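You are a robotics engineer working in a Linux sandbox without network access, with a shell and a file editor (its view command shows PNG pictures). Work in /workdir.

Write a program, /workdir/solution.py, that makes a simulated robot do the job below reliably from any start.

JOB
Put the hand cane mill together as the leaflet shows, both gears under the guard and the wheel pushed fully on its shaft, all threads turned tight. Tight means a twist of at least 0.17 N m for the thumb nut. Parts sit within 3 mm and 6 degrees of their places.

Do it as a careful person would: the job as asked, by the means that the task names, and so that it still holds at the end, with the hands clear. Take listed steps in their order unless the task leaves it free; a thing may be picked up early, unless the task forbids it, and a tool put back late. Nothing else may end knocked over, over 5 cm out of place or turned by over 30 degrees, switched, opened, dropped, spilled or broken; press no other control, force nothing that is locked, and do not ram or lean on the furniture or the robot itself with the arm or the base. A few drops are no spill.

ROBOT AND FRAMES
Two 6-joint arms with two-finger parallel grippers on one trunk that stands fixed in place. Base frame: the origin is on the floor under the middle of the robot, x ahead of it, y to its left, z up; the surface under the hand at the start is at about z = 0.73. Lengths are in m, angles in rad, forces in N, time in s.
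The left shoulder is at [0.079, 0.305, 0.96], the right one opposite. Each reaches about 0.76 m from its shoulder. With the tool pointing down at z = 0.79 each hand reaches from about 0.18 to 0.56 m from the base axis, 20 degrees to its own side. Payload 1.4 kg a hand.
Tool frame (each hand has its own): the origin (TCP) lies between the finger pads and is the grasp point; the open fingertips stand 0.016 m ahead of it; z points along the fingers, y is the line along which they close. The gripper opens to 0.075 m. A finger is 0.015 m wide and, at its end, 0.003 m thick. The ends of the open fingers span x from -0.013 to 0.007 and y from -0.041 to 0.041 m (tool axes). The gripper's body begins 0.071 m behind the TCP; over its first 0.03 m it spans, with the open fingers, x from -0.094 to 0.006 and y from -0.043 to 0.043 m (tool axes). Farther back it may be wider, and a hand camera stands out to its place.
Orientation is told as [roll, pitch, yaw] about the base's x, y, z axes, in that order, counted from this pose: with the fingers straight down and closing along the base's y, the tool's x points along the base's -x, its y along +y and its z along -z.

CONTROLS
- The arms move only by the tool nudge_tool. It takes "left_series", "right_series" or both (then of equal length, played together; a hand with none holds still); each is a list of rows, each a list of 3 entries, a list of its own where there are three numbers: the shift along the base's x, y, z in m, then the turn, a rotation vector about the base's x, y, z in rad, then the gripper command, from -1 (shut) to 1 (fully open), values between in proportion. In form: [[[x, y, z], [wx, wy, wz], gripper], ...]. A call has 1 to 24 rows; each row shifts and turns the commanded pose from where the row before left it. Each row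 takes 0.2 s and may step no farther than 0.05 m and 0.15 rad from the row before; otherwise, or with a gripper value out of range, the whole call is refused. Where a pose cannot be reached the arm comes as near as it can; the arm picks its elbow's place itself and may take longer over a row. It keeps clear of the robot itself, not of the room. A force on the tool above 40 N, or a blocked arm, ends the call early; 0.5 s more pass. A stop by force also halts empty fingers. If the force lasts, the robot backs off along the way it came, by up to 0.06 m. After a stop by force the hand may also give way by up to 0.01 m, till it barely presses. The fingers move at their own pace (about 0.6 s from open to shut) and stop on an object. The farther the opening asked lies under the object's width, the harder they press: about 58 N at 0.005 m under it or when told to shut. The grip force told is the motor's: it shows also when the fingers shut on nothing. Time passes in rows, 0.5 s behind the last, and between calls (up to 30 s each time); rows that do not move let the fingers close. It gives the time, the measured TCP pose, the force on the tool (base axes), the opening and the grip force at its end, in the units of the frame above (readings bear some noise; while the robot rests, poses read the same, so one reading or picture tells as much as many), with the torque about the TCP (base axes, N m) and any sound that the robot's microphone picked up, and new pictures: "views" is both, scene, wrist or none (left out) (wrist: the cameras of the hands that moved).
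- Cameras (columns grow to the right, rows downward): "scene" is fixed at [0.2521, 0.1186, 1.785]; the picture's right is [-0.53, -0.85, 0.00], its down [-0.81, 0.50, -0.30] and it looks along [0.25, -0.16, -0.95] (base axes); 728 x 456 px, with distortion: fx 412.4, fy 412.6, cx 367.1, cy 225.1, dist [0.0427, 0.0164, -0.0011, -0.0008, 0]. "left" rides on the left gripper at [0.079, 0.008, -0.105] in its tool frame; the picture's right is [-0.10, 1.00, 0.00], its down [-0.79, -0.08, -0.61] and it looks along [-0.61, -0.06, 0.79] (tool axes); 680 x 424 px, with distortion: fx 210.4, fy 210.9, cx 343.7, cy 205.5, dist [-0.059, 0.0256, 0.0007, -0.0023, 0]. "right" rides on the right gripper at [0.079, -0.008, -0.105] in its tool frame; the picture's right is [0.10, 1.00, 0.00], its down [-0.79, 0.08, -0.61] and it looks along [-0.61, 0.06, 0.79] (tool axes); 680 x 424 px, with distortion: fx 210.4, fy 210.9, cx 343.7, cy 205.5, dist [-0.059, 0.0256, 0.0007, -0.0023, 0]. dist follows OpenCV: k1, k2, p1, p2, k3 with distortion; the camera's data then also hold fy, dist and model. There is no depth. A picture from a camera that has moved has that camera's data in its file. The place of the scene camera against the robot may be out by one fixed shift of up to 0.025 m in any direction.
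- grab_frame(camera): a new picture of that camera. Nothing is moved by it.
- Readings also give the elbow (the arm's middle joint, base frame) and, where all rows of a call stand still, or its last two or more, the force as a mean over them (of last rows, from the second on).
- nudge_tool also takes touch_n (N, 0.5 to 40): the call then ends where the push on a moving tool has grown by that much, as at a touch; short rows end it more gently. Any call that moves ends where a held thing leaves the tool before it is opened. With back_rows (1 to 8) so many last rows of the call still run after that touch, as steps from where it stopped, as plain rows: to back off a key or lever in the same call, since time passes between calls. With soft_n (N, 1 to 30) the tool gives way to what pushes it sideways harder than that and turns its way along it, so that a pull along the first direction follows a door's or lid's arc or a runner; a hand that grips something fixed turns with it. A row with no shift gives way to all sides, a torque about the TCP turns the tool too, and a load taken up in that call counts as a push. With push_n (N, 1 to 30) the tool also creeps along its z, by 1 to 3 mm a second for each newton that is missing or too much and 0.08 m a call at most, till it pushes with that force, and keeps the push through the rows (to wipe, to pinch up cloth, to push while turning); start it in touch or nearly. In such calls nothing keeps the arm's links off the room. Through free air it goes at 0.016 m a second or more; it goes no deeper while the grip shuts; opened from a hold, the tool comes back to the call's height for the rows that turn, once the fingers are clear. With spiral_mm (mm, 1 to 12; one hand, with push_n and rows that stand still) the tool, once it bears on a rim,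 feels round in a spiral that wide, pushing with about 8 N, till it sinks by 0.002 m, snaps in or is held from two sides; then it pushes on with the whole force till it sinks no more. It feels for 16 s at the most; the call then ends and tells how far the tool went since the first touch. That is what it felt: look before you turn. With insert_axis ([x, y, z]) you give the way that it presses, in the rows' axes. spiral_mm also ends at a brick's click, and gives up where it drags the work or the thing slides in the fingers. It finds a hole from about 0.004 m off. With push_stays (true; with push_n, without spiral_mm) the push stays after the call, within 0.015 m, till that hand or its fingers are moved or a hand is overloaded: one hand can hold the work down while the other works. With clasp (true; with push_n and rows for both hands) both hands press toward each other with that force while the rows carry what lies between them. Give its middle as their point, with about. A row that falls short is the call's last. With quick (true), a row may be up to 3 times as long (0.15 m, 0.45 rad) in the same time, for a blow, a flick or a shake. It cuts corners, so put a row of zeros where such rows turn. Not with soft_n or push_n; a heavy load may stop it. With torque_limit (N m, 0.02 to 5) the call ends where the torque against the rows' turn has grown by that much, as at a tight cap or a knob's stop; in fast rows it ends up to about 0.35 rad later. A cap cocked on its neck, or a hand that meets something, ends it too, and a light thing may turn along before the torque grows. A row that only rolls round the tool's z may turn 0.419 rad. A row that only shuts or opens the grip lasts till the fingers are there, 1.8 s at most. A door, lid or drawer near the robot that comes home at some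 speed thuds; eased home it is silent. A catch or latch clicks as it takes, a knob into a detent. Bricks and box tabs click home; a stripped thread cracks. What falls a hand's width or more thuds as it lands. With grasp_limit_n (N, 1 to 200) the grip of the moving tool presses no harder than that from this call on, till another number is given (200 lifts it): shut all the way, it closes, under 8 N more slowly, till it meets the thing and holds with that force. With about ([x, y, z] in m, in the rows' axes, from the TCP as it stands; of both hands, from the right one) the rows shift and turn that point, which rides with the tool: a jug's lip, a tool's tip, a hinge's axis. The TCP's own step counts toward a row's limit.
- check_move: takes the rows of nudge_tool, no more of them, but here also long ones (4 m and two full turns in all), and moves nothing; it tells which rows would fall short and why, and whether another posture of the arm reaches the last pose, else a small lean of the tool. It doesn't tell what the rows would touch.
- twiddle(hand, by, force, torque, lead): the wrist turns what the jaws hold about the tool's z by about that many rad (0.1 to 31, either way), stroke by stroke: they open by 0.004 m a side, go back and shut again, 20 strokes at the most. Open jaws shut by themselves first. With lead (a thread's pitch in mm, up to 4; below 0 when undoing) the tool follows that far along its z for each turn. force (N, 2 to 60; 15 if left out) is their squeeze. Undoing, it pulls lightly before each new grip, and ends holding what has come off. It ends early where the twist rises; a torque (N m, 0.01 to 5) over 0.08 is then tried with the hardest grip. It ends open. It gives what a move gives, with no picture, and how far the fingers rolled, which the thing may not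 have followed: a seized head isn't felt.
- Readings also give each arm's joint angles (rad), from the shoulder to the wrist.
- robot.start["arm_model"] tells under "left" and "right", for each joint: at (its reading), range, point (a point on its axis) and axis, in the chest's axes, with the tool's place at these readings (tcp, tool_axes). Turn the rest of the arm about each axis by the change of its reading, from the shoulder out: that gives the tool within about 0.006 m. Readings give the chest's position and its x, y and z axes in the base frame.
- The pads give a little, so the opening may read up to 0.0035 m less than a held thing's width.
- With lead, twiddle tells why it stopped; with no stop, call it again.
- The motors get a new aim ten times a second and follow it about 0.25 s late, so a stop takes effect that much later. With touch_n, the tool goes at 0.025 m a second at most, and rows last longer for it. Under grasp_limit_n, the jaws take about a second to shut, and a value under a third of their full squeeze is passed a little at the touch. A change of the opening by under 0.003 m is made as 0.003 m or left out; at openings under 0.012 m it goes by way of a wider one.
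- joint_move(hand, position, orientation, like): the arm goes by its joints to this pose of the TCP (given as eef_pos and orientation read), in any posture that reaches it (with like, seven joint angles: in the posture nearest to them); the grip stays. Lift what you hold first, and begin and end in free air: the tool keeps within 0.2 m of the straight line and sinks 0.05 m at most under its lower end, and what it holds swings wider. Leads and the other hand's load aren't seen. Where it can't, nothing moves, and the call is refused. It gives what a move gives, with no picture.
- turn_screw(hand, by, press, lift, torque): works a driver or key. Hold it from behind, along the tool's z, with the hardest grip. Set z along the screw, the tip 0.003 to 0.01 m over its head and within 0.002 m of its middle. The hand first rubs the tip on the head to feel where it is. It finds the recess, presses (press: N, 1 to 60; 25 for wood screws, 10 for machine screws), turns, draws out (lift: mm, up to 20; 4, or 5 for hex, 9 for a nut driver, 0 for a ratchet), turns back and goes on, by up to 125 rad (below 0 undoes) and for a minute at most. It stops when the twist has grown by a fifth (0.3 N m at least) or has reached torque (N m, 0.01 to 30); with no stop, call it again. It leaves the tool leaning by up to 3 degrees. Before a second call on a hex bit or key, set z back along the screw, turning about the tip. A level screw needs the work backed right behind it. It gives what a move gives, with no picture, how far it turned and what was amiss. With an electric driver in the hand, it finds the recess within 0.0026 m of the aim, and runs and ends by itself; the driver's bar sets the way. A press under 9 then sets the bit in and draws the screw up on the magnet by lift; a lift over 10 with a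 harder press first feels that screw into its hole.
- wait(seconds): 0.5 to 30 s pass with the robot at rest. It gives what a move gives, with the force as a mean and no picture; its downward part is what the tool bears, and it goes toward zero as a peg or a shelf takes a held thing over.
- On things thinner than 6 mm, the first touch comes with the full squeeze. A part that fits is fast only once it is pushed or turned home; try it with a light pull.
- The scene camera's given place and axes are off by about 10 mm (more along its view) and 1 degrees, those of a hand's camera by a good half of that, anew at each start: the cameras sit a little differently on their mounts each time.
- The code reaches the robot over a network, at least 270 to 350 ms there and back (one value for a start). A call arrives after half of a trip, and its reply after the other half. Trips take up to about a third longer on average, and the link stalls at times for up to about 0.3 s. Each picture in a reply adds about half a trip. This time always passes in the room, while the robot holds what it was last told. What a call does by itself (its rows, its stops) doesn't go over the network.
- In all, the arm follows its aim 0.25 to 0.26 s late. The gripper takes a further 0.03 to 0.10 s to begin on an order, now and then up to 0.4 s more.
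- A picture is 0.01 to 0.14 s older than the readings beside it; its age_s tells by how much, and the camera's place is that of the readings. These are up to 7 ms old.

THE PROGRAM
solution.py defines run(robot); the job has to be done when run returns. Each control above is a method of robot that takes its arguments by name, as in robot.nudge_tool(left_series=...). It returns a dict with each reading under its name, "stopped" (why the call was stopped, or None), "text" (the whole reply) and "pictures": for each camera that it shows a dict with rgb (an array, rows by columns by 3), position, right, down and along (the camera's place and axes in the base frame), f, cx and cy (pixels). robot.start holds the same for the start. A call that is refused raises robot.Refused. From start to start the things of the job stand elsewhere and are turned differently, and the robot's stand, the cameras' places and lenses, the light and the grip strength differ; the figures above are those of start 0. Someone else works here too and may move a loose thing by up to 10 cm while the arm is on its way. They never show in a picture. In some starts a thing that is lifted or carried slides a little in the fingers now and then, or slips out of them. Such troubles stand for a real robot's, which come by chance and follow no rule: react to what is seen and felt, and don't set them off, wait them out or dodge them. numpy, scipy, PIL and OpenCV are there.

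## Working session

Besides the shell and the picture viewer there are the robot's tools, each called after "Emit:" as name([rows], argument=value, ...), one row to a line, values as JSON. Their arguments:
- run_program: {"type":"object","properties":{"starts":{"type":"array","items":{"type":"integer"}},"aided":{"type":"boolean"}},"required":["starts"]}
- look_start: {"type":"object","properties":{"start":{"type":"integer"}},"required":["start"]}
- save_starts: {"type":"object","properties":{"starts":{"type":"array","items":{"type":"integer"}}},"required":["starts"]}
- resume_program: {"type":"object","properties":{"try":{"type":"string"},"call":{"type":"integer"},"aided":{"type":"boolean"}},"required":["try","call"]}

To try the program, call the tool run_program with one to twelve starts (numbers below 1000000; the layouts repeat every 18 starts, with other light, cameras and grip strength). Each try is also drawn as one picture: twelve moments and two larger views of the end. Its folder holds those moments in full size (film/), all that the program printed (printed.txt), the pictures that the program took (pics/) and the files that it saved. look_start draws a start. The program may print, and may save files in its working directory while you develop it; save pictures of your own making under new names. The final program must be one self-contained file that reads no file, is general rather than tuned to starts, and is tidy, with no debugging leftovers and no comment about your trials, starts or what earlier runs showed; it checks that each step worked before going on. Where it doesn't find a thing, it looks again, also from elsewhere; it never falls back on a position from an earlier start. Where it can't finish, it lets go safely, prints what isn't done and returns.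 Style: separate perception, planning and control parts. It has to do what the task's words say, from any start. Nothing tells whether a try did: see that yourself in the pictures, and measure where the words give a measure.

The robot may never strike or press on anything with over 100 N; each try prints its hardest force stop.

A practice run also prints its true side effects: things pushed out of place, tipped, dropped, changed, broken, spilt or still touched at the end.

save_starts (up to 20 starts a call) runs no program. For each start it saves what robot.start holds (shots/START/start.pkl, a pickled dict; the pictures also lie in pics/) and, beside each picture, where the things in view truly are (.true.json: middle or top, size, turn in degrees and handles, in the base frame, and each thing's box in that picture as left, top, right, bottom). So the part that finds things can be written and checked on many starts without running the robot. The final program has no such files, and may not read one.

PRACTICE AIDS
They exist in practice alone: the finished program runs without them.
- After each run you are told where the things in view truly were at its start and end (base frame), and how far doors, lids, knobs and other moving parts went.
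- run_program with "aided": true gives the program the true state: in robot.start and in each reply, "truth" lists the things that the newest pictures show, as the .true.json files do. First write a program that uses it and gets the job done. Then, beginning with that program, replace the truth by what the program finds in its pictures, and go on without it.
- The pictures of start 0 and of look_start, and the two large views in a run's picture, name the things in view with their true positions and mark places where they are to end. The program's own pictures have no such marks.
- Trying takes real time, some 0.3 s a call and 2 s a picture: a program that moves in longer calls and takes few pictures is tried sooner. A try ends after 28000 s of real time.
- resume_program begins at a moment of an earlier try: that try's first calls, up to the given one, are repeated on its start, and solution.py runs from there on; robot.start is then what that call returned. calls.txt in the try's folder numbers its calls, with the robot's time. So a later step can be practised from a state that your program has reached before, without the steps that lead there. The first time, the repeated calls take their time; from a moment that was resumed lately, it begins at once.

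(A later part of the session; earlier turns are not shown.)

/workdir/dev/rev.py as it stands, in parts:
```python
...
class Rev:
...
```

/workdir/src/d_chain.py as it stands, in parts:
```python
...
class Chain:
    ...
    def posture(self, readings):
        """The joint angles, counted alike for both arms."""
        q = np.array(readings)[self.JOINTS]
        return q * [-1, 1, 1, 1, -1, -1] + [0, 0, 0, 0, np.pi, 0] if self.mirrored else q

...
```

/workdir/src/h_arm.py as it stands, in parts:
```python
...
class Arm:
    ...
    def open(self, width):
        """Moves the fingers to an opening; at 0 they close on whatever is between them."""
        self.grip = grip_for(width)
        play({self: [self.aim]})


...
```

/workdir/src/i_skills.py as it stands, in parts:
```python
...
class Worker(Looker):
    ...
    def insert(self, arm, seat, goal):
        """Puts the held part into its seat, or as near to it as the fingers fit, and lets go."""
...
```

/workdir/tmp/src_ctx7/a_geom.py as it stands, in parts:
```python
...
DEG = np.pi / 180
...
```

```bash
cd /workdir && grep -n "NEAR_EDGE" src/*.py | head -3; for s in 13 15; do grep -n -B12 "cannot reach" runs/021_start$s/log.txt | grep -Ev " > | look " | cut -c1-140 | head -8; done; grep -n -m3 -B25 "no camera" runs/021_start11/log.txt | cut -c1-150 | head -42
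```

```text
src/a_geom.py:21:NEAR_EDGE = 0.18
src/f_world.py:326:        points = points[(norm(points[:, :2] - middle[:2]) < radius) & (points[:, 0] > NEAR_EDGE)
src/g_planner.py:80:        (x0, y0), (x1, y1) = self._cells(np.array([[NEAR_EDGE, edges.min() + 0.02], [space.back, edges.max() - 0.02]]))
1244-868     !! twiddle the force on the tool changed by as much as was asked; the commanded pose is now the measured one [] 6.65
1246:869     TROUBLE tighten the right arm cannot reach there
1247:869    TROUBLE finish the right arm cannot reach there
1048-777     !! twiddle the grip shut on nothing [] 0.681
1058-787     !! twiddle the grip shut on nothing [] 3.054
1060:788     TROUBLE tighten the right arm cannot reach there
1061:788    TROUBLE finish the right arm cannot reach there
320-209      > l 1 p [410.3  37.9 812.9] lag [-0.4  0.3  0.9] [ 0.   0.3 -0.2] F [-1.4  1.6 -0.9] w 40.2
321-210      > l 16 p [431.6  49.3 812.9] lag [-0.7 -0.8 -0.4] [0.1 0.2 0.3] F [-2.9  1.9  0.3] w 40.2
322-211     look left lef1:66/271 fra0:61/345 jui8:69/373 rig2:57/447 lon15:57/167 han17:67/303 sho7:61/142 dou12:75/181 hal11:71/116 dou4:65/109 hal3
323-212      > l 5 p [425.8  48.  790.2] lag [-0.3 -2.3 -0.9] [-0.1 -0.   0.3] F [-1.7  1.8  0.2] w 40.2
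324-213     look left fra0:59/320 lef1:63/287 jui8:69/446 rig2:54/358 han17:67/336 lon15:56/162 sho7:65/107 hal11:70/135 dou4:65/130 hal3:66/92 hal5:6
325-214      > l 3 p [421.9  45.8 774.9] lag [ 0.  -2.1 -1.1] [-0.2 -0.1  0. ] F [-1.7  1.6  0.1] w 40.2
326-215      > l 5 p [422.4  45.7 775.1] lag [-0.5 -2.  -1.3] [-0.1  0.  -0. ] F [ 0.5 -0.1  0.2] w 40.2
327-216      > l 5 p [421.8  43.6 774. ] lag [ 0.1  0.1 -0.2] [-0.1 -0.1  0. ] F [ 1.3  0.2 -0.1] w 40.2
328-217     MOVED juice pan [367.  13. 760.] [356.   7. 760.] tilt 4
329-217      > l 6 p [407.8  36.6 771.4] lag [ 1.  -0.6  2.6] [-0.1 -0.2  0.2] F [ 4.4 -1.7 -0.4] w 40.2
330-218     look left fra0:61/274 rig2:49/300 lef1:65/340 han17:63/327 lon15:41/173 hal11:63/113 dou4:63/167 hal3:64/102 hal5:68/72 thu6:74/34 *jui8:7
331-219     MOVED juice pan [356.   7. 760.] [347.   2. 759.] tilt 4
332-219      > l 6 p [399.6  32.4 771.2] lag [ 0.6 -1.3  2.8] [-0.4 -0.3  0.3] F [ 1.4 -0.1 -1.3] w 40.0
333-220     look left fra0:68/246 rig2:55/354 lef1:66/335 han17:68/331 lon15:38/171 hal11:55/38 dou4:63/164 hal3:65/102 dou12:62/24 hal5:69/72 thu6:73
334-221     MOVED juice pan [347.   2. 759.] [341.  -2. 759.] tilt 4
335-221      > l 3 p [393.3  29.3 771.3] lag [ 1.  -1.5  2.6] [-0.4 -0.4  0.2] F [ 2.9 -1.1 -1.1] w 40.2
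336-222     look left fra0:63/270 rig2:53/358 lef1:65/321 han17:66/313 lon15:42/146 dou4:60/159 hal3:62/99 dou12:61/76 hal5:71/67 thu6:73/31 *jui8:79/
337-223      > l 2 p [390.9  27.7 771.7] lag [ 1.  -1.3  2.3] [-0.4 -0.4  0.2] F [ 3.5 -0.5 -0.8] w 40.2
338-224     look left fra0:65/263 rig2:57/349 lef1:66/310 han17:68/312 lon15:40/142 dou4:63/158 hal3:65/98 dou12:60/86 hal5:66/70 thu6:73/31 *jui8:79/
339-225      > l 2 p [390.5  27.5 771.5] lag [ 0.8 -1.5  2.4] [-0.5 -0.4  0.2] F [ 1.1 -0.1 -1.2] w 40.2
340-226     look left fra0:65/268 rig2:54/342 lef1:66/310 han17:69/315 lon15:40/133 dou4:67/155 hal3:68/97 dou12:61/90 hal5:66/70 thu6:73/29 *jui8:79/
341-227      > l 7 p [403.   35.1 808.4] lag [ 1.2 -0.3  1.7] [ 0.1 -0.2 -0.3] F [-0.2 -0.2 -0.6] w 40.2
342-227    examine juice_pan8 juice pan
343-228     look left fra0:66/331 lef1:65/263 rig2:58/393 lon15:58/168 han17:65/294 sho7:66/108 dou12:69/216 hal11:63/79 dou4:64/116 hal3:65/66 hal5:6
344-228     inspect [338.5  -3.4 757.4] 0.08  
345:228      TROUBLE inspect no camera gets a view of the place
346:228     TROUBLE examine no camera gets a view of the place
347:228    TROUBLE finish no camera gets a view of the place
```

```bash
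cd /workdir && cat src/f_world.py
```

```text
# ======================================================================================
# Perception: searching the pictures for things
# ======================================================================================
COLOURS = (BLUE, BRASS, RED, YELLOW)


def some_of(rows, count):
    return rows[np.linspace(0, len(rows) - 1, min(count, len(rows))).astype(int)]


def paint_marks(members, count):
    """About count points (x, y, z, paint) inside the coloured solids of a group, as many for each member."""
    marks = [np.c_[apply(T, shape.marks[:, :3]), shape.marks[:, 3]][np.isin(shape.marks[:, 3], COLOURS)]
             for shape, T in members]
    return np.vstack([some_of(m, count // max(sum(len(m) > 0 for m in marks), 1)) for m in marks])


class Clues:
    """The paints and edges in a view that the known things do not account for."""

    def __init__(self, view, skip, middle):
        self.picture, self.to_camera = picture, to_camera = view.picture, inv(view.camera)
        self.scale = picture.focal[0] / norm(apply(to_camera, middle))
        free = np.ones((picture.height, picture.width), np.float32)
        for shape, T in in_camera(view, skip):
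            for corners in shape.corners[1 if shape.paints[0] == WHITE and len(shape.corners) > 1 else 0:]:
                points = apply(T, corners)
                if points[:, 2].min() > 0.005:
                    cv2.fillConvexPoly(free, cv2.convexHull(picture.project(points).round().astype(np.int32)), 0)
        self.free = free = cv2.erode(free, np.ones((3, 3)))
        blur = max(2 * MM * self.scale, 0.5)
        grain = cv2.GaussianBlur(picture.grain * free[..., None], (0, 0), blur) * np.hypot(1, blur)
        self.grain = grain / np.maximum(norm(grain), 1)[..., None]
        self.paints = {paint: cv2.GaussianBlur(picture.paints[paint] * free, (0, 0), blur) for paint in COLOURS}

    def _at(self, image, points):
        pixels = self.picture.project(points)
        return np.concatenate([self.picture.sample(image, pixels[i:i + 30000]) for i in range(0, len(pixels), 30000)])

    def interest(self, kind, points):
        """How much of the kind's paint, or else how many edges, there are around each point."""
        image = self.paints[kind.paint] if kind.paint in COLOURS else norm(self.grain) ** 2
        image = cv2.GaussianBlur(image, (0, 0), 0.35 * kind.shape.radius * self.scale)
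        return self._at(image, apply(self.to_camera, points)[:, None])[:, 0]

    def paint_score(self, marks, poses):
        poses = (self.to_camera @ poses).astype(np.float32)
        return sum(self._at(self.paints[paint], apply(poses, marks[marks[:, 3] == paint, :3].astype(np.float32))).sum(1)
                   for paint in set(marks[:, 3])) / max(len(marks), 1)

    def edge_score(self, shape, poses, count):
        poses, edges = (self.to_camera @ poses).astype(np.float32), shape.edges
        index = np.r_[some_of(np.flatnonzero(~edges.smooth), count),
                      some_of(np.flatnonzero(edges.smooth), int(count * edges.smooth.sum() / (~edges.smooth).sum()))]
        points, along, normals = (v[index].astype(np.float32) for v in edges[:3])
        eye = inv(poses)[:, :3, 3].astype(np.float32)
        front = [eye @ n.T > (n * points).sum(1) for n in (normals[:, 0], normals[:, 1])]
        weight = np.where(front[0] != front[1], 1, 0.5 * (front[0] & ~edges.smooth[index]))
        ends = [apply(poses, points + k * along) for k in (0, 1e-3)]
        u, v = np.moveaxis(ends[1][..., :2] / ends[1][..., 2:] - ends[0][..., :2] / ends[0][..., 2:], -1, 0)
        grain = self._at(self.grain, ends[0])
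        agree = (grain[..., 0] * (v * v - u * u) - grain[..., 1] * 2 * u * v) / (u * u + v * v + 1e-12)
        return (weight * agree).sum(1) / weight.sum(1)


def resting_turns(kind, beds, step):
    """The poses, about its middle, in which a thing can rest, leaving out those that look alike."""
    found = []
    for bed in beds:
        alike = (abs((bed @ kind.twins)[:, 2, :3] - bed[2, :3]).max(1) < 0.01).sum()
        found += [flat_pose(0, 0, 0, yaw) @ bed for yaw in np.arange(0, 2 * np.pi / alike - 1e-3, step)]
    return np.array(found)


def apart(kind, A, B):
    """The largest distance between like points of a thing in the poses A (an array) and B."""
    corners = kind.shape.middle + np.vstack([np.diag(kind.shape.high - kind.shape.low), np.zeros(3)]) / 2
    return norm(apply(A[:, None] @ kind.twins, corners) - apply(B, corners)).max(-1).min(-1)


def find(kind, views, places, skip, beds, contents=(), most_places=1200, tries=10):
    """The fits, best first, of a thing with its contents that rests at one of the places (points on a support)."""
    clues = [Clues(view, skip, places.mean(0)) for view in views]
    if len(places) > most_places:
        lifted = places + Z * min(kind.shape.high - kind.shape.low) / 2
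        places = places[np.argsort(-sum(clue.interest(kind, lifted) for clue in clues))[:most_places]]
    members = [(kind.shape, SAME)] + [(k.shape, T) for k, T in contents]
    poses = resting_turns(kind, beds, min(15 * DEG, 0.011 / kind.shape.radius))
    poses = shifted(poses[None], places[:, None]).reshape(-1, 4, 4)
    for mark_count, edge_count, keep in ((14, 0 if len(paint_marks(members, 14)) else 16, 30000), (28, 30, 2500),
                                         (60, 150, 400)):
        sample = paint_marks(members, mark_count)
        score = np.concatenate([sum(clue.paint_score(sample, batch)
                                    + (clue.edge_score(kind.shape, batch, edge_count) if edge_count else 0)
                                    for clue in clues) for batch in np.array_split(poses, len(poses) // 4000 + 1)])
        poses = poses[np.argsort(-score)[:keep]]
    fits = []
    while len(poses) and len(fits) < tries:
        T = poses[0]
        poses = poses[apart(kind, poses, T) > max(0.3 * kind.shape.radius, 0.008)]
        turn = min(6, 0.3 / kind.shape.radius)
        doubt = scatter((3, 3, 7), (turn / 2, turn / 2, turn), T[:3, :3])
        fits.append(fit(views, members, T, doubt, skip))
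    return sorted((f for f in fits if f.count), key=lambda f: -merit(f))


def crease_contrast(view, shaft):
    """How clear an edge the view shows along the roller's hexagon end, for each of 30 turns of its six creases."""
    picture, angles = view.picture, np.arange(180) * 2 * DEG
    outward, T = np.c_[0 * angles, np.cos(angles), np.sin(angles)], inv(view.camera) @ shaft.pose
    points = apply(T, (7 * outward[:, None] + np.arange(72, 91, 2)[:, None] * X) * MM)
    hidden = first_hits(in_camera(view, [shaft]), unit(points).reshape(-1, 3))[0].reshape(180, -1) < norm(points)
    facing = ramp(-(outward @ T[:3, :3].T * unit(points[:, 0])).sum(1), 0.6, 0.8)
    pixels = picture.project(points)
    along = unit(pixels[:, -1] - pixels[:, 0])[:, :, None, None]
    slope = picture.sample(picture.slope_y, pixels) * along[:, 0] - picture.sample(picture.slope_x, pixels) * along[:, 1]
    contrast = facing * norm((slope * (picture.shows(points) & ~hidden)[..., None]).mean(1))
    return contrast.reshape(6, 30).sum(0) / (facing.reshape(6, 30).sum(0) + 0.2)


def evidence(found):
    return (found.score - 0.25) * found.count


def merit(found):
    return (found.score - 0.25) * found.count ** 0.5


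# ======================================================================================
# Perception: what is known of the room
# ======================================================================================
SIDES = ('left', 'right')
CREDIBLE = 0.44
Shot = namedtuple('Shot', 'name picture camera')


def credible(found):
    return found.score > CREDIBLE and found.count >= 20


def nudges(body):
    """The ways in which a thing may have been pushed along what it stands on."""
    return [scatter((s, s, 0.3), (0.3, 0.3, a), body.pose[:3, :3]) for s, a in ((2.5, 4), (7, 12))]


def slips(body):
    """The ways in which a held thing may have slid between the fingers."""
    return [scatter((s, 0.1 * s, s), (0.3 * a, a, 0.3 * a), body.local[:3, :3]) for s, a in ((1.5, 2.5), (5, 9))]


def middle_of(body):
    return apply(body.pose, body.kind.shape.middle)


def read_pose(reply, side):
    roll, pitch, yaw = reply[side + '_orientation']
    return pose(reply[side + '_eef_pos'], turns(Z, yaw) @ turns(Y, pitch) @ turns(X, roll) @ TOOL_DOWN)


def given_pose(data):
    return pose(data['position'], orthonormal(np.c_[data['right'], data['down'], data['along']]))


def ground(xs, ys, spacing):
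    return np.array(list(itertools.product(np.arange(*xs, spacing), np.arange(*ys, spacing), [TABLE])))


class World:
    """The arms, the cameras and the things of the job, kept up to date from readings and pictures."""

    def __init__(self, start):
        self.estimate = estimate = Estimate()
        chest = pose(start['chest position'], orthonormal(np.transpose(start['chest axes'])))
        self.tools = {side: Tool(estimate, Chain(start['arm_model'][side], chest)) for side in SIDES}
        self.follow(start)
        given = {name: given_pose(data) for name, data in start['pictures'].items()}
        self.cameras = {side: Node(estimate, self.tools[side], inv(read_pose(start, side)) @ given[side],
                                   scatter((3.5, 3.5, 5.5), 0.35)) for side in SIDES}
        self.cameras['scene'] = Node(estimate, None, given['scene'], scatter((14, 14, 20), 0.9))
        self.frame = Body(estimate, FRAME)
        self.trays = [Body(estimate, kind) for kind in KIT]
        self.kit = {tray: [(Body(estimate, kind), T) for kind, T in KIT[tray.kind]] for tray in self.trays}
        self.parts = [body for tray in self.trays for body, _ in self.kit[tray]]
        self.bodies = [self.frame] + self.trays + self.parts
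        self.shaft = next(body for body in self.parts if body.kind is LONG)
        self.finger_looks = dict.fromkeys(SIDES, 0)

    def follow(self, reply):
        for side, tool in self.tools.items():
            coarse = tool.chain.posture(reply[side + '_joint angles'])
            fine = tool.chain.solve(shifted(read_pose(reply, side), tool.chain.shift))
            tool.follow(fine if abs(fine - coarse).max() < 0.03 else coarse, reply[side + '_grip_width'])

    def known(self):
        return [body for body in self.bodies if not body.lost]

    def back_edge(self):
        """How far ahead the trays end."""
        return max((apply(tray.pose, tray.kind.shape.vertices)[:, 0].max() for tray in self.trays if not tray.lost), default=0.7)

    def view(self, name, picture):
        solids = [(body, body.kind.shape, body.pose) for body in self.known()]
        solids += [(tool, shape, T) for tool in self.tools.values() for shape, T in tool.solids()
                   if shape is not CAMERA_STALK or tool is not self.cameras[name].parent]
        return View(picture, self.cameras[name].pose, solids)

    def _correct(self, camera, node, found, floor):
        pull = found.pull + found.information @ step_between(node.pose, found.pose)
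        self.estimate.correct(camera, node, found.information, pull, floor)

    def take_in(self, name, body, found, slack=0.0):
        """Corrects the estimate by a fit. Blur makes things look smaller or larger, so its depth counts for less."""
        camera, shape = self.cameras[name], body.kind.shape
        ray = apply(inv(body.pose), camera.pose[:3, 3]) - shape.middle
        depth = np.r_[unit(ray), 0, 0, 0] * ray.dot(ray) / shape.radius * (0.0010 if name == 'scene' else 0.0014)
        floor = scatter(0.12 + 0.8 * norm(ray) + 2 * slack, 0.08 + 0.5 * slack) + np.outer(depth, depth)
        self._correct(camera, body, found, floor)

    def find_layout(self, name, picture):
        """Looks for whichever of the frame and the trays are not known yet."""
        reaches = [((0.25, 0.75), (-0.5, 0.5), 0.005), ((0.38, 0.72), (0, 0.7), 0.008), ((0.38, 0.72), (-0.7, 0), 0.008)]
        for body, region in zip([self.frame] + self.trays, reaches):
            if body.lost:
                view, kind, contents = self.view(name, picture), body.kind, KIT.get(body.kind, ())
                fits = find(kind, [view], ground(*region), (), kind.every_bed, contents, 5000 if contents else 900, 4)
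                if fits and fits[0].score > CREDIBLE:
                    T = fits[0].pose
                    body.reset(None, flat_pose(*T[:2, 3], TABLE, heading(T)), scatter((40, 40, 0.3), (0.05, 0.05, 5)))
                    self.take_in(name, body, fits[0], 1.0)
                    body.lost = False
                    for part, local in self.kit.get(body, ()):
                        part.reset(body, local, scatter((1.2, 1.2, 0.3), (0.4, 0.4, 1.5), local[:3, :3]))
                        part.lost = part.kind is CHUTE

    def _fit_fingers(self, name, picture):
        """Finds how the camera sits on its hand from the outline of the fingers."""
        tool, camera = self.tools[name], self.cameras[name]
        found = fit([self.view(name, picture)], hand_solids(SAME, tool.opening, FINGER_BLADES)[:2], tool.pose,
                    self.estimate.doubt(camera, tool) + scatter(0.5, 0.1), [tool], rim_only=True)
        if found.score > 0.55:
            self._correct(camera, tool, found, scatter(1.2, 0.4))
            self.finger_looks[name] += 1

    def _blur(self, name, picture, body):
        """How many pixels the body may lie from where it is expected."""
        T = inv(self.cameras[name].pose) @ body.pose
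        middle = carried(pose(body.kind.shape.middle))[:3]
        doubt = middle @ self.estimate.doubt(self.cameras[name], body) @ middle.T
        return np.sqrt(np.trace(doubt) / 2) * picture.focal[0] / norm(apply(T, body.kind.shape.middle))

    def _orient(self, name, picture, bodies):
        """Finds roughly where the camera is from the paints and then the edges of the bodies, as one rigid group."""
        anchor, view = bodies[0], self.view(name, picture)
        members = [(body.kind.shape, inv(anchor.pose) @ body.pose) for body in bodies]
        doubt = self.estimate.doubt(self.cameras[name], anchor)
        draws = 1.3 * RANDOM.standard_normal((12000, 6))
        steps = draws @ square_root(doubt).T
        poses = anchor.pose @ pose(steps[:, :3], Rotation.from_rotvec(steps[:, 3:]).as_matrix())
        score = Clues(view, self.bodies, anchor.pose[:3, 3]).paint_score(paint_marks(members, 120), poses)
        for k in np.argsort(0.002 * (draws ** 2).sum(1) - score)[[0, 3, 10]]:
            found = fit([view], members, poses[k], 0.15 * doubt + scatter(2, 0.3), bodies)
            if found.score > CREDIBLE:
                return self.take_in(name, anchor, found, 0.7)

    @staticmethod
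    def _best_fit(views, body, doubt, shifts):
        """A fit of the body where it is expected or, if that fits clearly better, moved by one of the shifts."""
        found, moved = fit(views, [(body.kind.shape, SAME)], body.pose, doubt, [body]), None
        for shift in shifts:
            other = fit(views, [(body.kind.shape, SAME)], body.pose, doubt + shift, [body])
            if (credible(other) and other.score > found.score + 0.03
                    and evidence(other) > evidence(found) + 0.1 * abs(evidence(found)) + min(7, 0.2 * other.count)):
                found, moved = other, shift
        return found, moved

    def measure(self, name, picture, body, shifts=()):
        """Fits one body, and takes the fit in if the picture bears it out.

        shifts lists covariances of ways in which it may have moved.
        """
        doubt = self.estimate.doubt(self.cameras[name], body) * 1.5 + scatter(0.3, 0.15)
        found, moved = self._best_fit([self.view(name, picture)], body, doubt, shifts)
        if credible(found):
            if moved is not None:
                body.loosen(moved)
                body.unsure = True
            self.take_in(name, body, found)
        return found

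    def triangulate(self, body, shots):
        """Settles how a thing sits in the hand from shots that both hands' cameras took of it as it is now."""
        views = [self.view(shot.name, shot.picture) for shot in shots]
        found = self._best_fit(views, body, scatter(1, 1.5), slips(body))[0]
        if credible(found):
            body.reset(body.parent, inv(body.parent.pose) @ found.pose, scatter(0.8, 1.0))
            for shot in shots:
                self.measure(shot.name, shot.picture, body)

    def look(self, name, picture, shifts=None):
        """Brings the estimate in line with a picture, and gives the fits of the bodies that it shows.

        shifts maps bodies that may have moved to the ways in which they may have.
        """
        camera, shifts = self.cameras[name], shifts or {}
        if name in SIDES and self.finger_looks[name] < 5 and not self.load_of(camera.parent):
            self._fit_fingers(name, picture)

        def size(body):
            points = apply(inv(camera.pose) @ body.pose, body.kind.shape.marks[:, :3])
            return picture.shows(points).mean() * body.kind.shape.radius / norm(points).mean()

        shown = sorted((body for body in self.known() if size(body) > 0.02), key=size, reverse=True)
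        at_rest = [body for body in shown if not body.held]
        if len(at_rest) > 2 and min(self._blur(name, picture, body) for body in at_rest) > 4:
            self._orient(name, picture, at_rest[:12])
        shown.sort(key=lambda body: body in shifts and body is not self.frame)
        shifts = {self.frame: nudges(self.frame)[:1], **shifts}
        return {body: self.measure(name, picture, body, shifts.get(body, ()))
                for body in shown if self._blur(name, picture, body) < 9}

    def places(self, middle, radius, spacing=0.005):
        """Points near the middle on which a thing can rest: on the table, in the trays and on the frame's base."""
        points = ground(middle[0] + np.array([-radius, radius]), middle[1] + np.array([-radius, radius]), spacing)
        points = points[(norm(points[:, :2] - middle[:2]) < radius) & (points[:, 0] > NEAR_EDGE)
                        & (points[:, 0] < self.back_edge() + 0.04)]
        for body, height in [(tray, TRAY_FLOOR) for tray in self.trays] + [(self.frame, FRAME_BASE)]:
            over = (abs(apply(inv(body.pose), points)[:, :2]) < body.kind.shape.high[:2]).all(1)
            points[over & (not body.lost), 2] = TABLE + height
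        return points

    def search(self, body, shot, middle, radius):
        """Fits, best first, of a lost body near the middle."""
        views = [self.view(shot.name, shot.picture)._replace(camera=shot.camera)]
        kind, places = body.kind, self.places(middle, radius)
        fits = find(kind, views, places, [body], kind.every_bed) if len(places) else []
        fits.append(fit(views, [(kind.shape, SAME)], body.pose, scatter(3, 4), [body]))
        return sorted((f for f in fits if f.count >= 20 and self._has_room(body, f.pose)), key=merit, reverse=True)

    def _has_room(self, body, T):
        points = apply(T, body.kind.shape.marks[:, :3])
        return all((other.kind.shape.distance(apply(inv(other.pose), points)) < -3 * MM).mean() < 0.2
                   for other in self.known() if other is not body)

    def adopt(self, body, found):
        """Takes a fit as the pose of a body that was lost."""
        body.reset(None, found.pose, np.linalg.inv(found.information + np.linalg.inv(scatter(3, 4))) + scatter(2, 1.5))
        body.lost, body.seat = False, None
        if (abs(apply(inv(self.frame.pose) @ body.pose, body.kind.shape.middle)[:2]) < (0.125, 0.085)).all():
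            body.move_to(self.frame)

    def constrain(self, a, b, T, covariance):
        """Takes in that node b is at T in node a, give or take the covariance."""
        information = np.linalg.inv(covariance)
        pull = information @ step_between(self.estimate.relation(a, b)[0], T)
        self.estimate.correct(a, b, information, pull, np.zeros((6, 6)))

    def grasp(self, body, tool, grasp):
        """Closing fingers draw a thing to their middle and square it to their faces."""
        body.move_to(tool)
        body.seat, body.unsure = None, False
        body.loosen(scatter((0.3, 2.0, 0.3), (2.5, 0.6, 2.5), body.local[:3, :3]))
        self.constrain(body, tool, grasp, scatter((50, 0.5, 50), (0.8, 50, 0.8)))
        tool.load = min(body.kind.mass, 1.0)

    def release(self, body, parent=None):
        body.parent.load = 0.0
        body.move_to(parent)

    def load_of(self, tool):
        return next((body for body in self.parts if body.parent is tool), None)
```

```bash
cd /workdir && sed -n 1028,1075p runs/021_start15/log.txt | sed -E 's/(lef|rig)[0-9]:[0-9\/]+ //g; s/ +/ /g' | cut -c1-130; cat > tmp/tw2.py <<'E'
exec(open('/workdir/dev/rev.py').read())
np.set_printoptions(precision=1,suppress=True,linewidth=200)
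for s in (15,13,3):
    R=Rev(f'021_start{s}');M=R.moves
    for i,m in enumerate(M):
        if m['kind']=='twiddle':
            h=m['args']['hand'];c=R.W.tools[h].chain;q0=c.posture(M[i-1]['reply'][h+'_joint angles']);q1=c.posture(m['reply'][h+'_joint angles'])
            print(s,m['call'],h[0],q0/DEG,q1/DEG,(np.array(m['reply'][h+'_eef_pos'])-M[i-1]['reply'][h+'_eef_pos'])*1e3,m['reply'].get('fingers rolled'),(m['reply']['stopped'] or '')[:20])
print(c.limits/DEG,c.kink/DEG,c.tcp)
E
python tmp/tw2.py | awk 'NR<=12 || (NR>17 && NR<28) || NR>50'
```

```text
757 !! twiddle None [] 6.999
758 > r 1 p [389. -33.5 905. ] lag [ 0. -0. -0.] [-0. -0. -0.] F [ 1.9 1.3 -0.3] w 38.0
759 > r 6 p [388.7 -33.2 930.8] lag [ 0.3 -0.3 2.2] [-0.2 0.3 0.2] F [ 0.6 -0.1 -1.3] w 38.0
760 > r 1 p [388.7 -33.1 930.9] lag [ 0.3 -0.4 2.1] [-0.2 0.3 0.2] F [ 0.6 0.6 -1.2] w 38.0
761 > r 12 p [392.2 -32.2 927.8] lag [-1.2 -1.7 -1. ] [-0.3 0.1 0.7] F [-3.8 -2.8 -1.7] w 38.0
762 look right fra0:68/208 lon15:61/72 top16:72/230 jui8:65/83 dou12:22/29 han17:75/270 hal13:27/39 *thu14:77/53
763 > r 6 p [391.4 -33.4 904.2] lag [-0.3 -0.4 -1.4] [-0.1 -0.4 0.6] F [-4.1 -2.4 -1.3] w 38.0
764 > r 5 p [391.4 -33.1 904.1] lag [-0.4 -0.7 -1.3] [-0.1 -0.3 0.6] F [0.1 0.4 0.7] w 38.0
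765 > r 5 p [390.8 -33.2 902.6] lag [ 0.2 -0.6 0.2] [-0. -0.4 0.2] F [3.4 1.2 0.2] w 38.0
766 > r 5 p [390.2 -33.1 902.3] lag [ 0.8 -0.7 0.5] [ 0.1 -0.1 0. ] F [1.1 1.9 0.1] w 38.0
767 > r 5 p [391. -34.9 902. ] lag [-0. 1.1 0.9] [ 0.2 -0.2 0. ] F [2.2 2.1 0.5] w 38.0
768 !! twiddle the twist at the wrist rose to the torque asked for [] 6.353
769 > r 1 p [391.6 -34.3 906.8] lag [ 0. -0. -0.] [ 0. 0.1 -0. ] F [-2.1 -1.7 0. ] w 38.2
770 > r 6 p [390.6 -34.6 932.3] lag [1. 0.3 2.5] [ 0. -0.2 -0.3] F [ 0.9 -0.4 -0.5] w 38.2
771 > r 1 p [390.6 -34.6 932.4] lag [1. 0.3 2.4] [ 0. -0.2 -0.3] F [ 0.4 -0.4 -1.8] w 38.2
772 > r 13 p [390.2 -34.8 924.8] lag [0.8 1. 1.3] [ 0.4 -0.1 -0.1] F [4.3 3. 0.8] w 38.2
773 look right fra0:69/213 lon15:56/69 top16:70/232 jui8:71/80 dou12:25/30 han17:75/272 hal13:28/38 *thu14:76/54
774 > r 5 p [390.5 -34.8 900. ] lag [0.4 0.9 1.9] [ 0.4 -0.3 -0. ] F [3.3 1.9 1. ] w 38.2
775 > r 5 p [389.5 -34.8 900.4] lag [1.4 0.9 1.5] [ 0.4 -0.3 -0.1] F [ 0.2 1. -0.3] w 38.2
776 > r 5 p [390.7 -33.5 902. ] lag [ 0.2 -0.4 -0.1] [ 0.1 0.1 -0.1] F [2.4 2.7 1.6] w 38.2
777 !! twiddle the grip shut on nothing [] 0.681
778 > r 1 p [409.5 -37.5 897.8] lag [-0.1 0.1 -0. ] [-0. 0. -0.] F [-0.3 -0.4 -1. ] w 38.0
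779 > r 6 p [409.9 -38.9 924.2] lag [-0.5 1.3 1.5] [-0.1 0.1 0.1] F [-1.8 -0.6 -0.7] w 38.0
780 > r 1 p [409.9 -38.9 924.2] lag [-0.5 1.3 1.5] [-0.1 0.1 0.1] F [-0.5 -0.9 -0.4] w 38.0
781 > r 13 p [391.8 -34.5 926.2] lag [-0.8 0.6 -0.1] [0. 0.3 0.5] F [-2.7 -2.3 -1.9] w 38.0
782 look right fra0:68/213 lon15:59/71 top16:72/233 jui8:69/81 dou12:23/30 han17:76/272 hal13:25/39 *thu14:78/58
783 > r 6 p [389. -35.5 899.3] lag [1.9 1.6 2.5] [ 0.3 -0.1 0.3] F [4.2 3.2 0.7] w 38.0
784 > r 5 p [391.2 -34.9 903.4] lag [-0.3 1. -1.6] [0.1 0.3 0.3] F [0. 0.5 0.6] w 38.0
785 > r 5 p [391.6 -34.4 900.9] lag [-0.7 0.5 0.9] [-0.2 0. 0.1] F [-1. -0.5 -0.6] w 38.0
786 > r 5 p [391.2 -33.7 902.3] lag [-0.3 -0.2 -0.5] [-0.1 0.1 0. ] F [ 0.1 -0.5 1.9] w 38.0
787 !! twiddle the grip shut on nothing [] 3.054
788 > r 1 p [406.8 -22.4 896.3] lag [-0.3 -1.1 -1.2] [-0.1 0.2 -0. ] F [ 1.7 -0.4 0.6] w 38.0
788 TROUBLE tighten the right arm cannot reach there
788 TROUBLE finish the right arm cannot reach there
788 recover 
788 finish thumb_nut14 thumb nut
788 examine thumb_nut14 thumb nut
789 look right fra0:72/112 lon15:55/98 top16:77/314 jui8:77/116 hal13:33/26 han17:73/224 fee10:69/26 thu6:78/25 *thu14:75/76
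789 OFF [0. 0. 0.2] 0.0
789 tighten thumb_nut14 thumb nut
790 > r 1 p [407.3 -22.8 896. ] lag [-0.2 -1.1 -1.2] [-0.1 0.2 -0. ] F [ 0.8 0. -0.5] w 38.0
791 > r 10 p [390.2 -33.1 927.8] lag [ 0.7 -0.8 -1.5] [ 0. -0. 0.3] F [-3.5 -2.7 -2. ] w 38.0
792 look right fra0:68/209 lon15:61/70 top16:71/229 jui8:73/80 dou12:26/28 han17:76/270 hal13:24/37 *thu14:75/52
793 > r 6 p [388.5 -33.9 902.3] lag [ 2.5 0. -0.1] [ 0.5 -0.4 0.2] F [3.4 2.3 0.7] w 38.0
794 > r 5 p [390.8 -33.5 904.9] lag [ 0.1 -0.4 -2.8] [ 0.2 -0.1 0.3] F [-1.8 -1. 0.6] w 38.0
795 > r 5 p [389.6 -34.7 900.6] lag [1.3 0.8 1.5] [ 0.2 -0.5 0. ] F [ 3.5 1.4 -0.1] w 38.0
796 > r 5 p [391.1 -33.7 903.1] lag [-0.2 -0.2 -1. ] [-0.2 0.1 0. ] F [2.4 0.9 0. ] w 38.0
797 > r 5 p [390.7 -33.9 902.5] lag [ 0.2 0. -0.4] [-0.2 0.1 0. ] F [2.3 2.5 0.2] w 38.0
15 713 r [-38.5  48.   53.9  78.2  92.    3.4] [-33.4  41.   66.9  72.2  92.1 -57.4] [-1.9  0.6 -2.1] 6.999 
15 724 r [-38.6  48.1  53.4  78.5  92.1   3.5] [-33.9  42.1  62.9  74.7  92.  -48.7] [-1.8 -0.4  5.5] 6.999 
15 735 r [-38.6  47.8  52.7  78.7  92.    3.3] [-33.7  40.2  66.1  73.   91.1 -56.9] [-3.3 -1.4  0. ] 6.999 
15 746 r [-38.6  48.1  53.1  78.4  92.1   3.2] [ -32.3   29.5   84.4   66.2   92.3 -117.6] [-1.6 -6.3  0.2] 4.939 the arm has no room 
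15 757 r [-38.7  48.2  53.4  78.3  91.9   3.4] [-33.7  40.3  66.9  72.2  91.3 -57.4] [-2.  -0.8  1.4] 6.999 
15 768 r [-38.5  48.1  54.3  77.6  92.1   3.5] [-33.2  39.8  67.3  72.1  91.4 -60.4] [-0.1  0.3  6.4] 6.353 the twist at the wri
15 777 r [-38.7  47.6  54.7  77.   91.9   3.4] [-33.2  44.1  61.6  70.6  91.  -37.5] [18.  -4.7 -3.7] 0.681 the grip shut on not
15 787 r [-38.5  47.7  54.8  77.   92.1   3.4] [-36.7  53.3  46.1  80.   91.4 -15.9] [15.   9.7 -6.6] 3.054 the grip shut on not
15 798 r [-38.5  47.5  55.   77.   92.2   3.4] [-34.8  42.5  63.2  72.9  91.8 -37.1] [-2.2 -1.5  3.3] 5.306 the twist at the wri
15 809 r [-38.6  47.6  54.9  77.   92.    3.4] [-34.2  42.7  62.9  73.9  93.  -40. ] [-4.1 -2.   4.2] 4.887 the twist at the wri
15 860 l [46.8 32.2 79.8 70.8 89.5 -0.5] [ 51.   29.5  84.8  67.5  89.5 -35.9] [-0.4 -1.1 -5.2] 6.999 
15 871 l [46.9 32.4 80.1 70.5 89.4 -4.8] [ 51.9  29.7  84.8  68.   89.7 -39.8] [-2.9 -4.9 -2.9] 6.999 
15 933 l [47.  32.4 81.  69.6 89.5 -4.7] [47.3 31.9 82.2 69.  89.4 -5.5] [-3.   0.9 -1.9] 3.089 the twist at the wri
15 944 l [46.4 32.8 80.4 69.9 89.5 -0.4] [ 52.8  21.9  96.8  63.4  88.8 -91.2] [ 2.4 -0.1 -4.1] 5.376 the arm has no room 
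15 954 l [47.  32.5 80.8 69.6 89.6 -4.7] [42.2 29.1 86.2 67.1 90.4 43.3] [-1.4 -0.9 -1.8] 2.182 the twist at the wri
13 824 r [-38.1  45.9  56.7  77.8  88.1 -71.1] [-38.2  42.   66.   72.3  88.  -89.2] [ -1.6   2.8 -11.1] 6.65 
13 835 r [-38.   45.5  57.1  77.4  87.8 -71.2] [-38.5  41.7  65.9  72.4  86.7 -89.8] [ -1.2   2.3 -10.4] 6.632 
13 846 r [-38.2  45.4  58.1  77.   88.1 -71. ] [ -38.4   39.3   67.6   73.5   87.5 -102.1] [1.5 2.  2.9] 2.793 the arm has no room 
13 857 r [-38.2  45.8  57.1  77.3  87.9 -71. ] [-38.3  41.9  65.6  72.6  87.2 -88.7] [-1.4  0.8 -8.6] 5.585 
13 868 r [-38.2  45.4  58.1  76.7  88.1 -71.1] [-47.1  51.6  47.5  80.6  87.8  42.9] [ 3.4 -0.8  0.5] 6.65 the force on the too
13 878 r [-48.7  47.2  55.   78.2  88.1  68.5] [-38.1  43.2  63.5  73.1  88.3 -78.7] [-4.3 -1.9 -9.7] 6.999 
13 889 r [-38.2  45.7  57.4  77.   88.1 -71. ] [ -38.9   37.4   72.    70.8   87.3 -112.3] [-1.3  2.4 -2.7] 3.526 the arm has no room 
3 762 r [-33.7  46.   57.9  77.6  90.3 -51.8] [-30.7  41.8  68.5  72.1  89.2 -82.5] [ 12.1 -12.1 -15.7] 5.341 the grip shut on not
3 769 r [-33.6  46.5  57.3  78.2  90.7 -52. ] [-30.6  41.9  66.3  73.6  89.6 -76.4] [ 12.2 -12.7  -6.7] 1.902 the grip shut on not
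3 780 r [-33.7  46.3  57.7  77.5  90.6 -51.4] [ -33.4   35.4   77.9   68.6   90.2 -107.5] [-4.1  2.4 -8.8] 4.922 
3 791 r [-33.6  46.3  57.7  77.7  90.7 -51.4] [ -31.5   32.4   82.5   67.6   89.4 -117.5] [  0.3 -16.8  -9.6] 2.601 the grip shut on not
3 802 r [-33.7  45.6  58.9  76.9  90.6 -51.4] [-33.3  42.1  68.3  68.1  86.9 -75.9] [ 16.1   3.7 -17.4] 4.939 
3 814 r [-33.5  46.   58.4  77.1  90.3 -51.7] [-32.7  41.4  68.3  71.1  90.5 -72.1] [-0.9  2.2 -9.7] 3.386 the twist at the wri
3 866 l [50.8 28.7 83.6 65.  91.2  0. ] [ 55.3  25.8  87.1  63.6  91.9 -35.5] [-0.4 -1.3  5.2] 6.999 
3 877 l [50.8 28.9 84.  64.4 91.2 -0.1] [ 54.7  26.2  86.9  63.5  90.3 -36. ] [-0.5 -2.1  4.7] 6.999 
3 888 l [50.7 29.2 84.  64.4 91.3 -0.2] [ 55.   26.7  86.9  63.6  90.9 -35.8] [-1.7 -2.3  4.1] 6.999 
3 898 l [50.8 29.1 84.2 64.1 91.3  0. ] [ 54.5  25.7  88.   62.3  90.3 -35.7] [-0.2 -1.1  5.4] 6.999 
3 908 l [50.8 29.3 84.1 64.2 91.4 -0.2] [ 56.3  24.5  90.1  62.4  91.2 -51. ] [-0.8 -0.8  6.1] 6.999 
3 919 l [50.8 29.3 84.7 63.7 91.3 -0.1] [51.8 27.6 86.3 61.9 90.7 -8. ] [-0.5 -2.7  2.8] 3.194 the twist at the wri
3 929 l [50.7 29.4 84.5 63.8 91.2  0.1] [46.1 27.9 86.3 63.7 91.6 40.1] [ 4.8 -0.9  1.5] 2.269 the twist at the wri
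[[-148.   -88.    23.8  -88.     2.  -118. ]
 [ 173.   118.   175.    88.   178.   118. ]] 13.759750432485122 [0.  0.  0.2]
```

```bash
cd /workdir && cat > tmp/e1.py <<'E'
import sys;sys.path.insert(0,'/workdir/dev');from ed import *
print(open('/workdir/dev/ed.py').read())
E
python tmp/e1.py; cat dev/load.py | head -50
```

```text
def sub(f,a,b,n=1):
    f='/workdir/src/'+f if '/' not in f else f
    s=open(f).read();assert a in s,(f,a);open(f,'w').write(s.replace(a,b,n))
def cut(f,a,b,new):
    f='/workdir/src/'+f if '/' not in f else f
    s=open(f).read();i=s.index(a);j=s.index(b,i) if b else len(s);open(f,'w').write(s[:i]+new+s[j:])
def add(f,new): open('/workdir/src/'+f,'a').write(new)

import os;os.environ["OMP_NUM_THREADS"]="1";os.environ["OPENBLAS_NUM_THREADS"]="1"
import glob,pickle,json,time,sys,os
def source(upto='z'): return ''.join(open(f).read() for f in sorted(glob.glob('/workdir/src/*.py')) if os.path.basename(f)[0]<=upto)
for _f in sorted(glob.glob('/workdir/src/*.py')): exec(compile(open(_f).read(),_f,'exec'))
np.set_printoptions(precision=2,suppress=True,linewidth=170)
U6=np.r_[[1e3]*3,[1/DEG]*3]
def start_of(s): return pickle.load(open(f'/workdir/shots/{s}/start.pkl','rb'))
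def truth_of(s): return json.load(open(glob.glob(f'/workdir/shots/{s}/pics/*scene*.true.json')[0]))['things']
def grid(ims,cols,out='/workdir/tmp/a.png'):
    H=max(i.shape[0] for i in ims);W=max(i.shape[1] for i in ims)
    ims=[cv2.copyMakeBorder(i,0,H-i.shape[0],0,W-i.shape[1],0) for i in ims]
    while len(ims)%cols: ims.append(np.zeros_like(ims[0]))
    cv2.imwrite(out,np.vstack([np.hstack(ims[i:i+cols]) for i in range(0,len(ims),cols)]))
KINDS={'cane mill frame':FRAME,'juice pan':PAN,'half bearing':HALF,'double bearing':DOUBLE,'short roller':SHORT,'long roller':LONG,'gear guard':GUARD,'mill top plate':PLATE,'hand wheel':WHEEL,'feed chute':CHUTE,'thumb nut':NUT}
def layout(s):
    T=truth_of(s);g=lambda n:[t for t in T if t['name']==n]
    out=[]
    for tray,n,k,dy in((LEFT_TRAY,'juice pan',PAN,0),(RIGHT_TRAY,'mill top plate',PLATE,0)):
        t=g(n)[0];P=flat_pose(*t['centre'][:2],TABLE+.006,t['yaw']*DEG)@inv([p for kk,p in KIT[tray] if kk is k][0]);out.append([tray,P]);out+=[[kk,P@p] for kk,p in KIT[tray]]
    t=g('feed chute')[0]
    if t['tilt']>10: [o for o in out if o[0] is CHUTE][0][1]=flat_pose(*t['centre'][:2],t['foot_top_z'][0],t['yaw']*DEG)@CHUTE.beds[2]
    hs=[o for o in out if o[0] is HALF][1:]
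    for t in g('half bearing'):
        if t['tilt']<10 and min(norm(o[1][:2,3]-t['centre'][:2]) for o in hs)>.01: out[1][1]=flat_pose(*t['centre'],t['yaw']*DEG)
    t=g('cane mill frame')[0]
    return out,flat_pose(*t['centre'][:2],TABLE,t['yaw']*DEG)
def draw(view,s=2,roi=None,gamma=0.75,only=None):
    pic=view.picture;im=(255*(pic.rgb[...,::-1]/255.)**gamma).astype(np.uint8);flip=pic.width==680
    if flip: im=im[::-1,::-1]
    x0,y0,x1,y1=roi or (0,0,pic.width,pic.height)
    im=cv2.resize(np.ascontiguousarray(im[y0:y1,x0:x1]),None,fx=s,fy=s,interpolation=cv2.INTER_CUBIC);sc=in_camera(view)
    for (own,_,_),(sh,T) in zip(view.solids,sc):
        if sh in ARM_LINKS or sh is PALM or sh is CAMERA_STALK or (only and own not in only): continue
        o=Outline(pic,sh,T,SAME,sc,spacing=1.5 if s>1.5 else 2.5,most=5000)
        if o.count<2: continue
        c=Matches([o],np.zeros((6,6)),False).match(np.zeros(6),0.8)[1]
        for u,cc in zip(o.pixels,c):
            if flip:u=np.array([679,423])-u
            u=(u-[x0,y0]+0.5)*s-0.5
            cv2.circle(im,(int(u[0]*16),int(u[1]*16)),14 if s>2.5 else 10,(0,255,0) if cc>0.5 else (255,0,255),-1,cv2.LINE_AA,4)
    return im
def given(d): return pose(d['position'],orthonormal(np.c_[d['right'],d['down'],d['along']]))
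```

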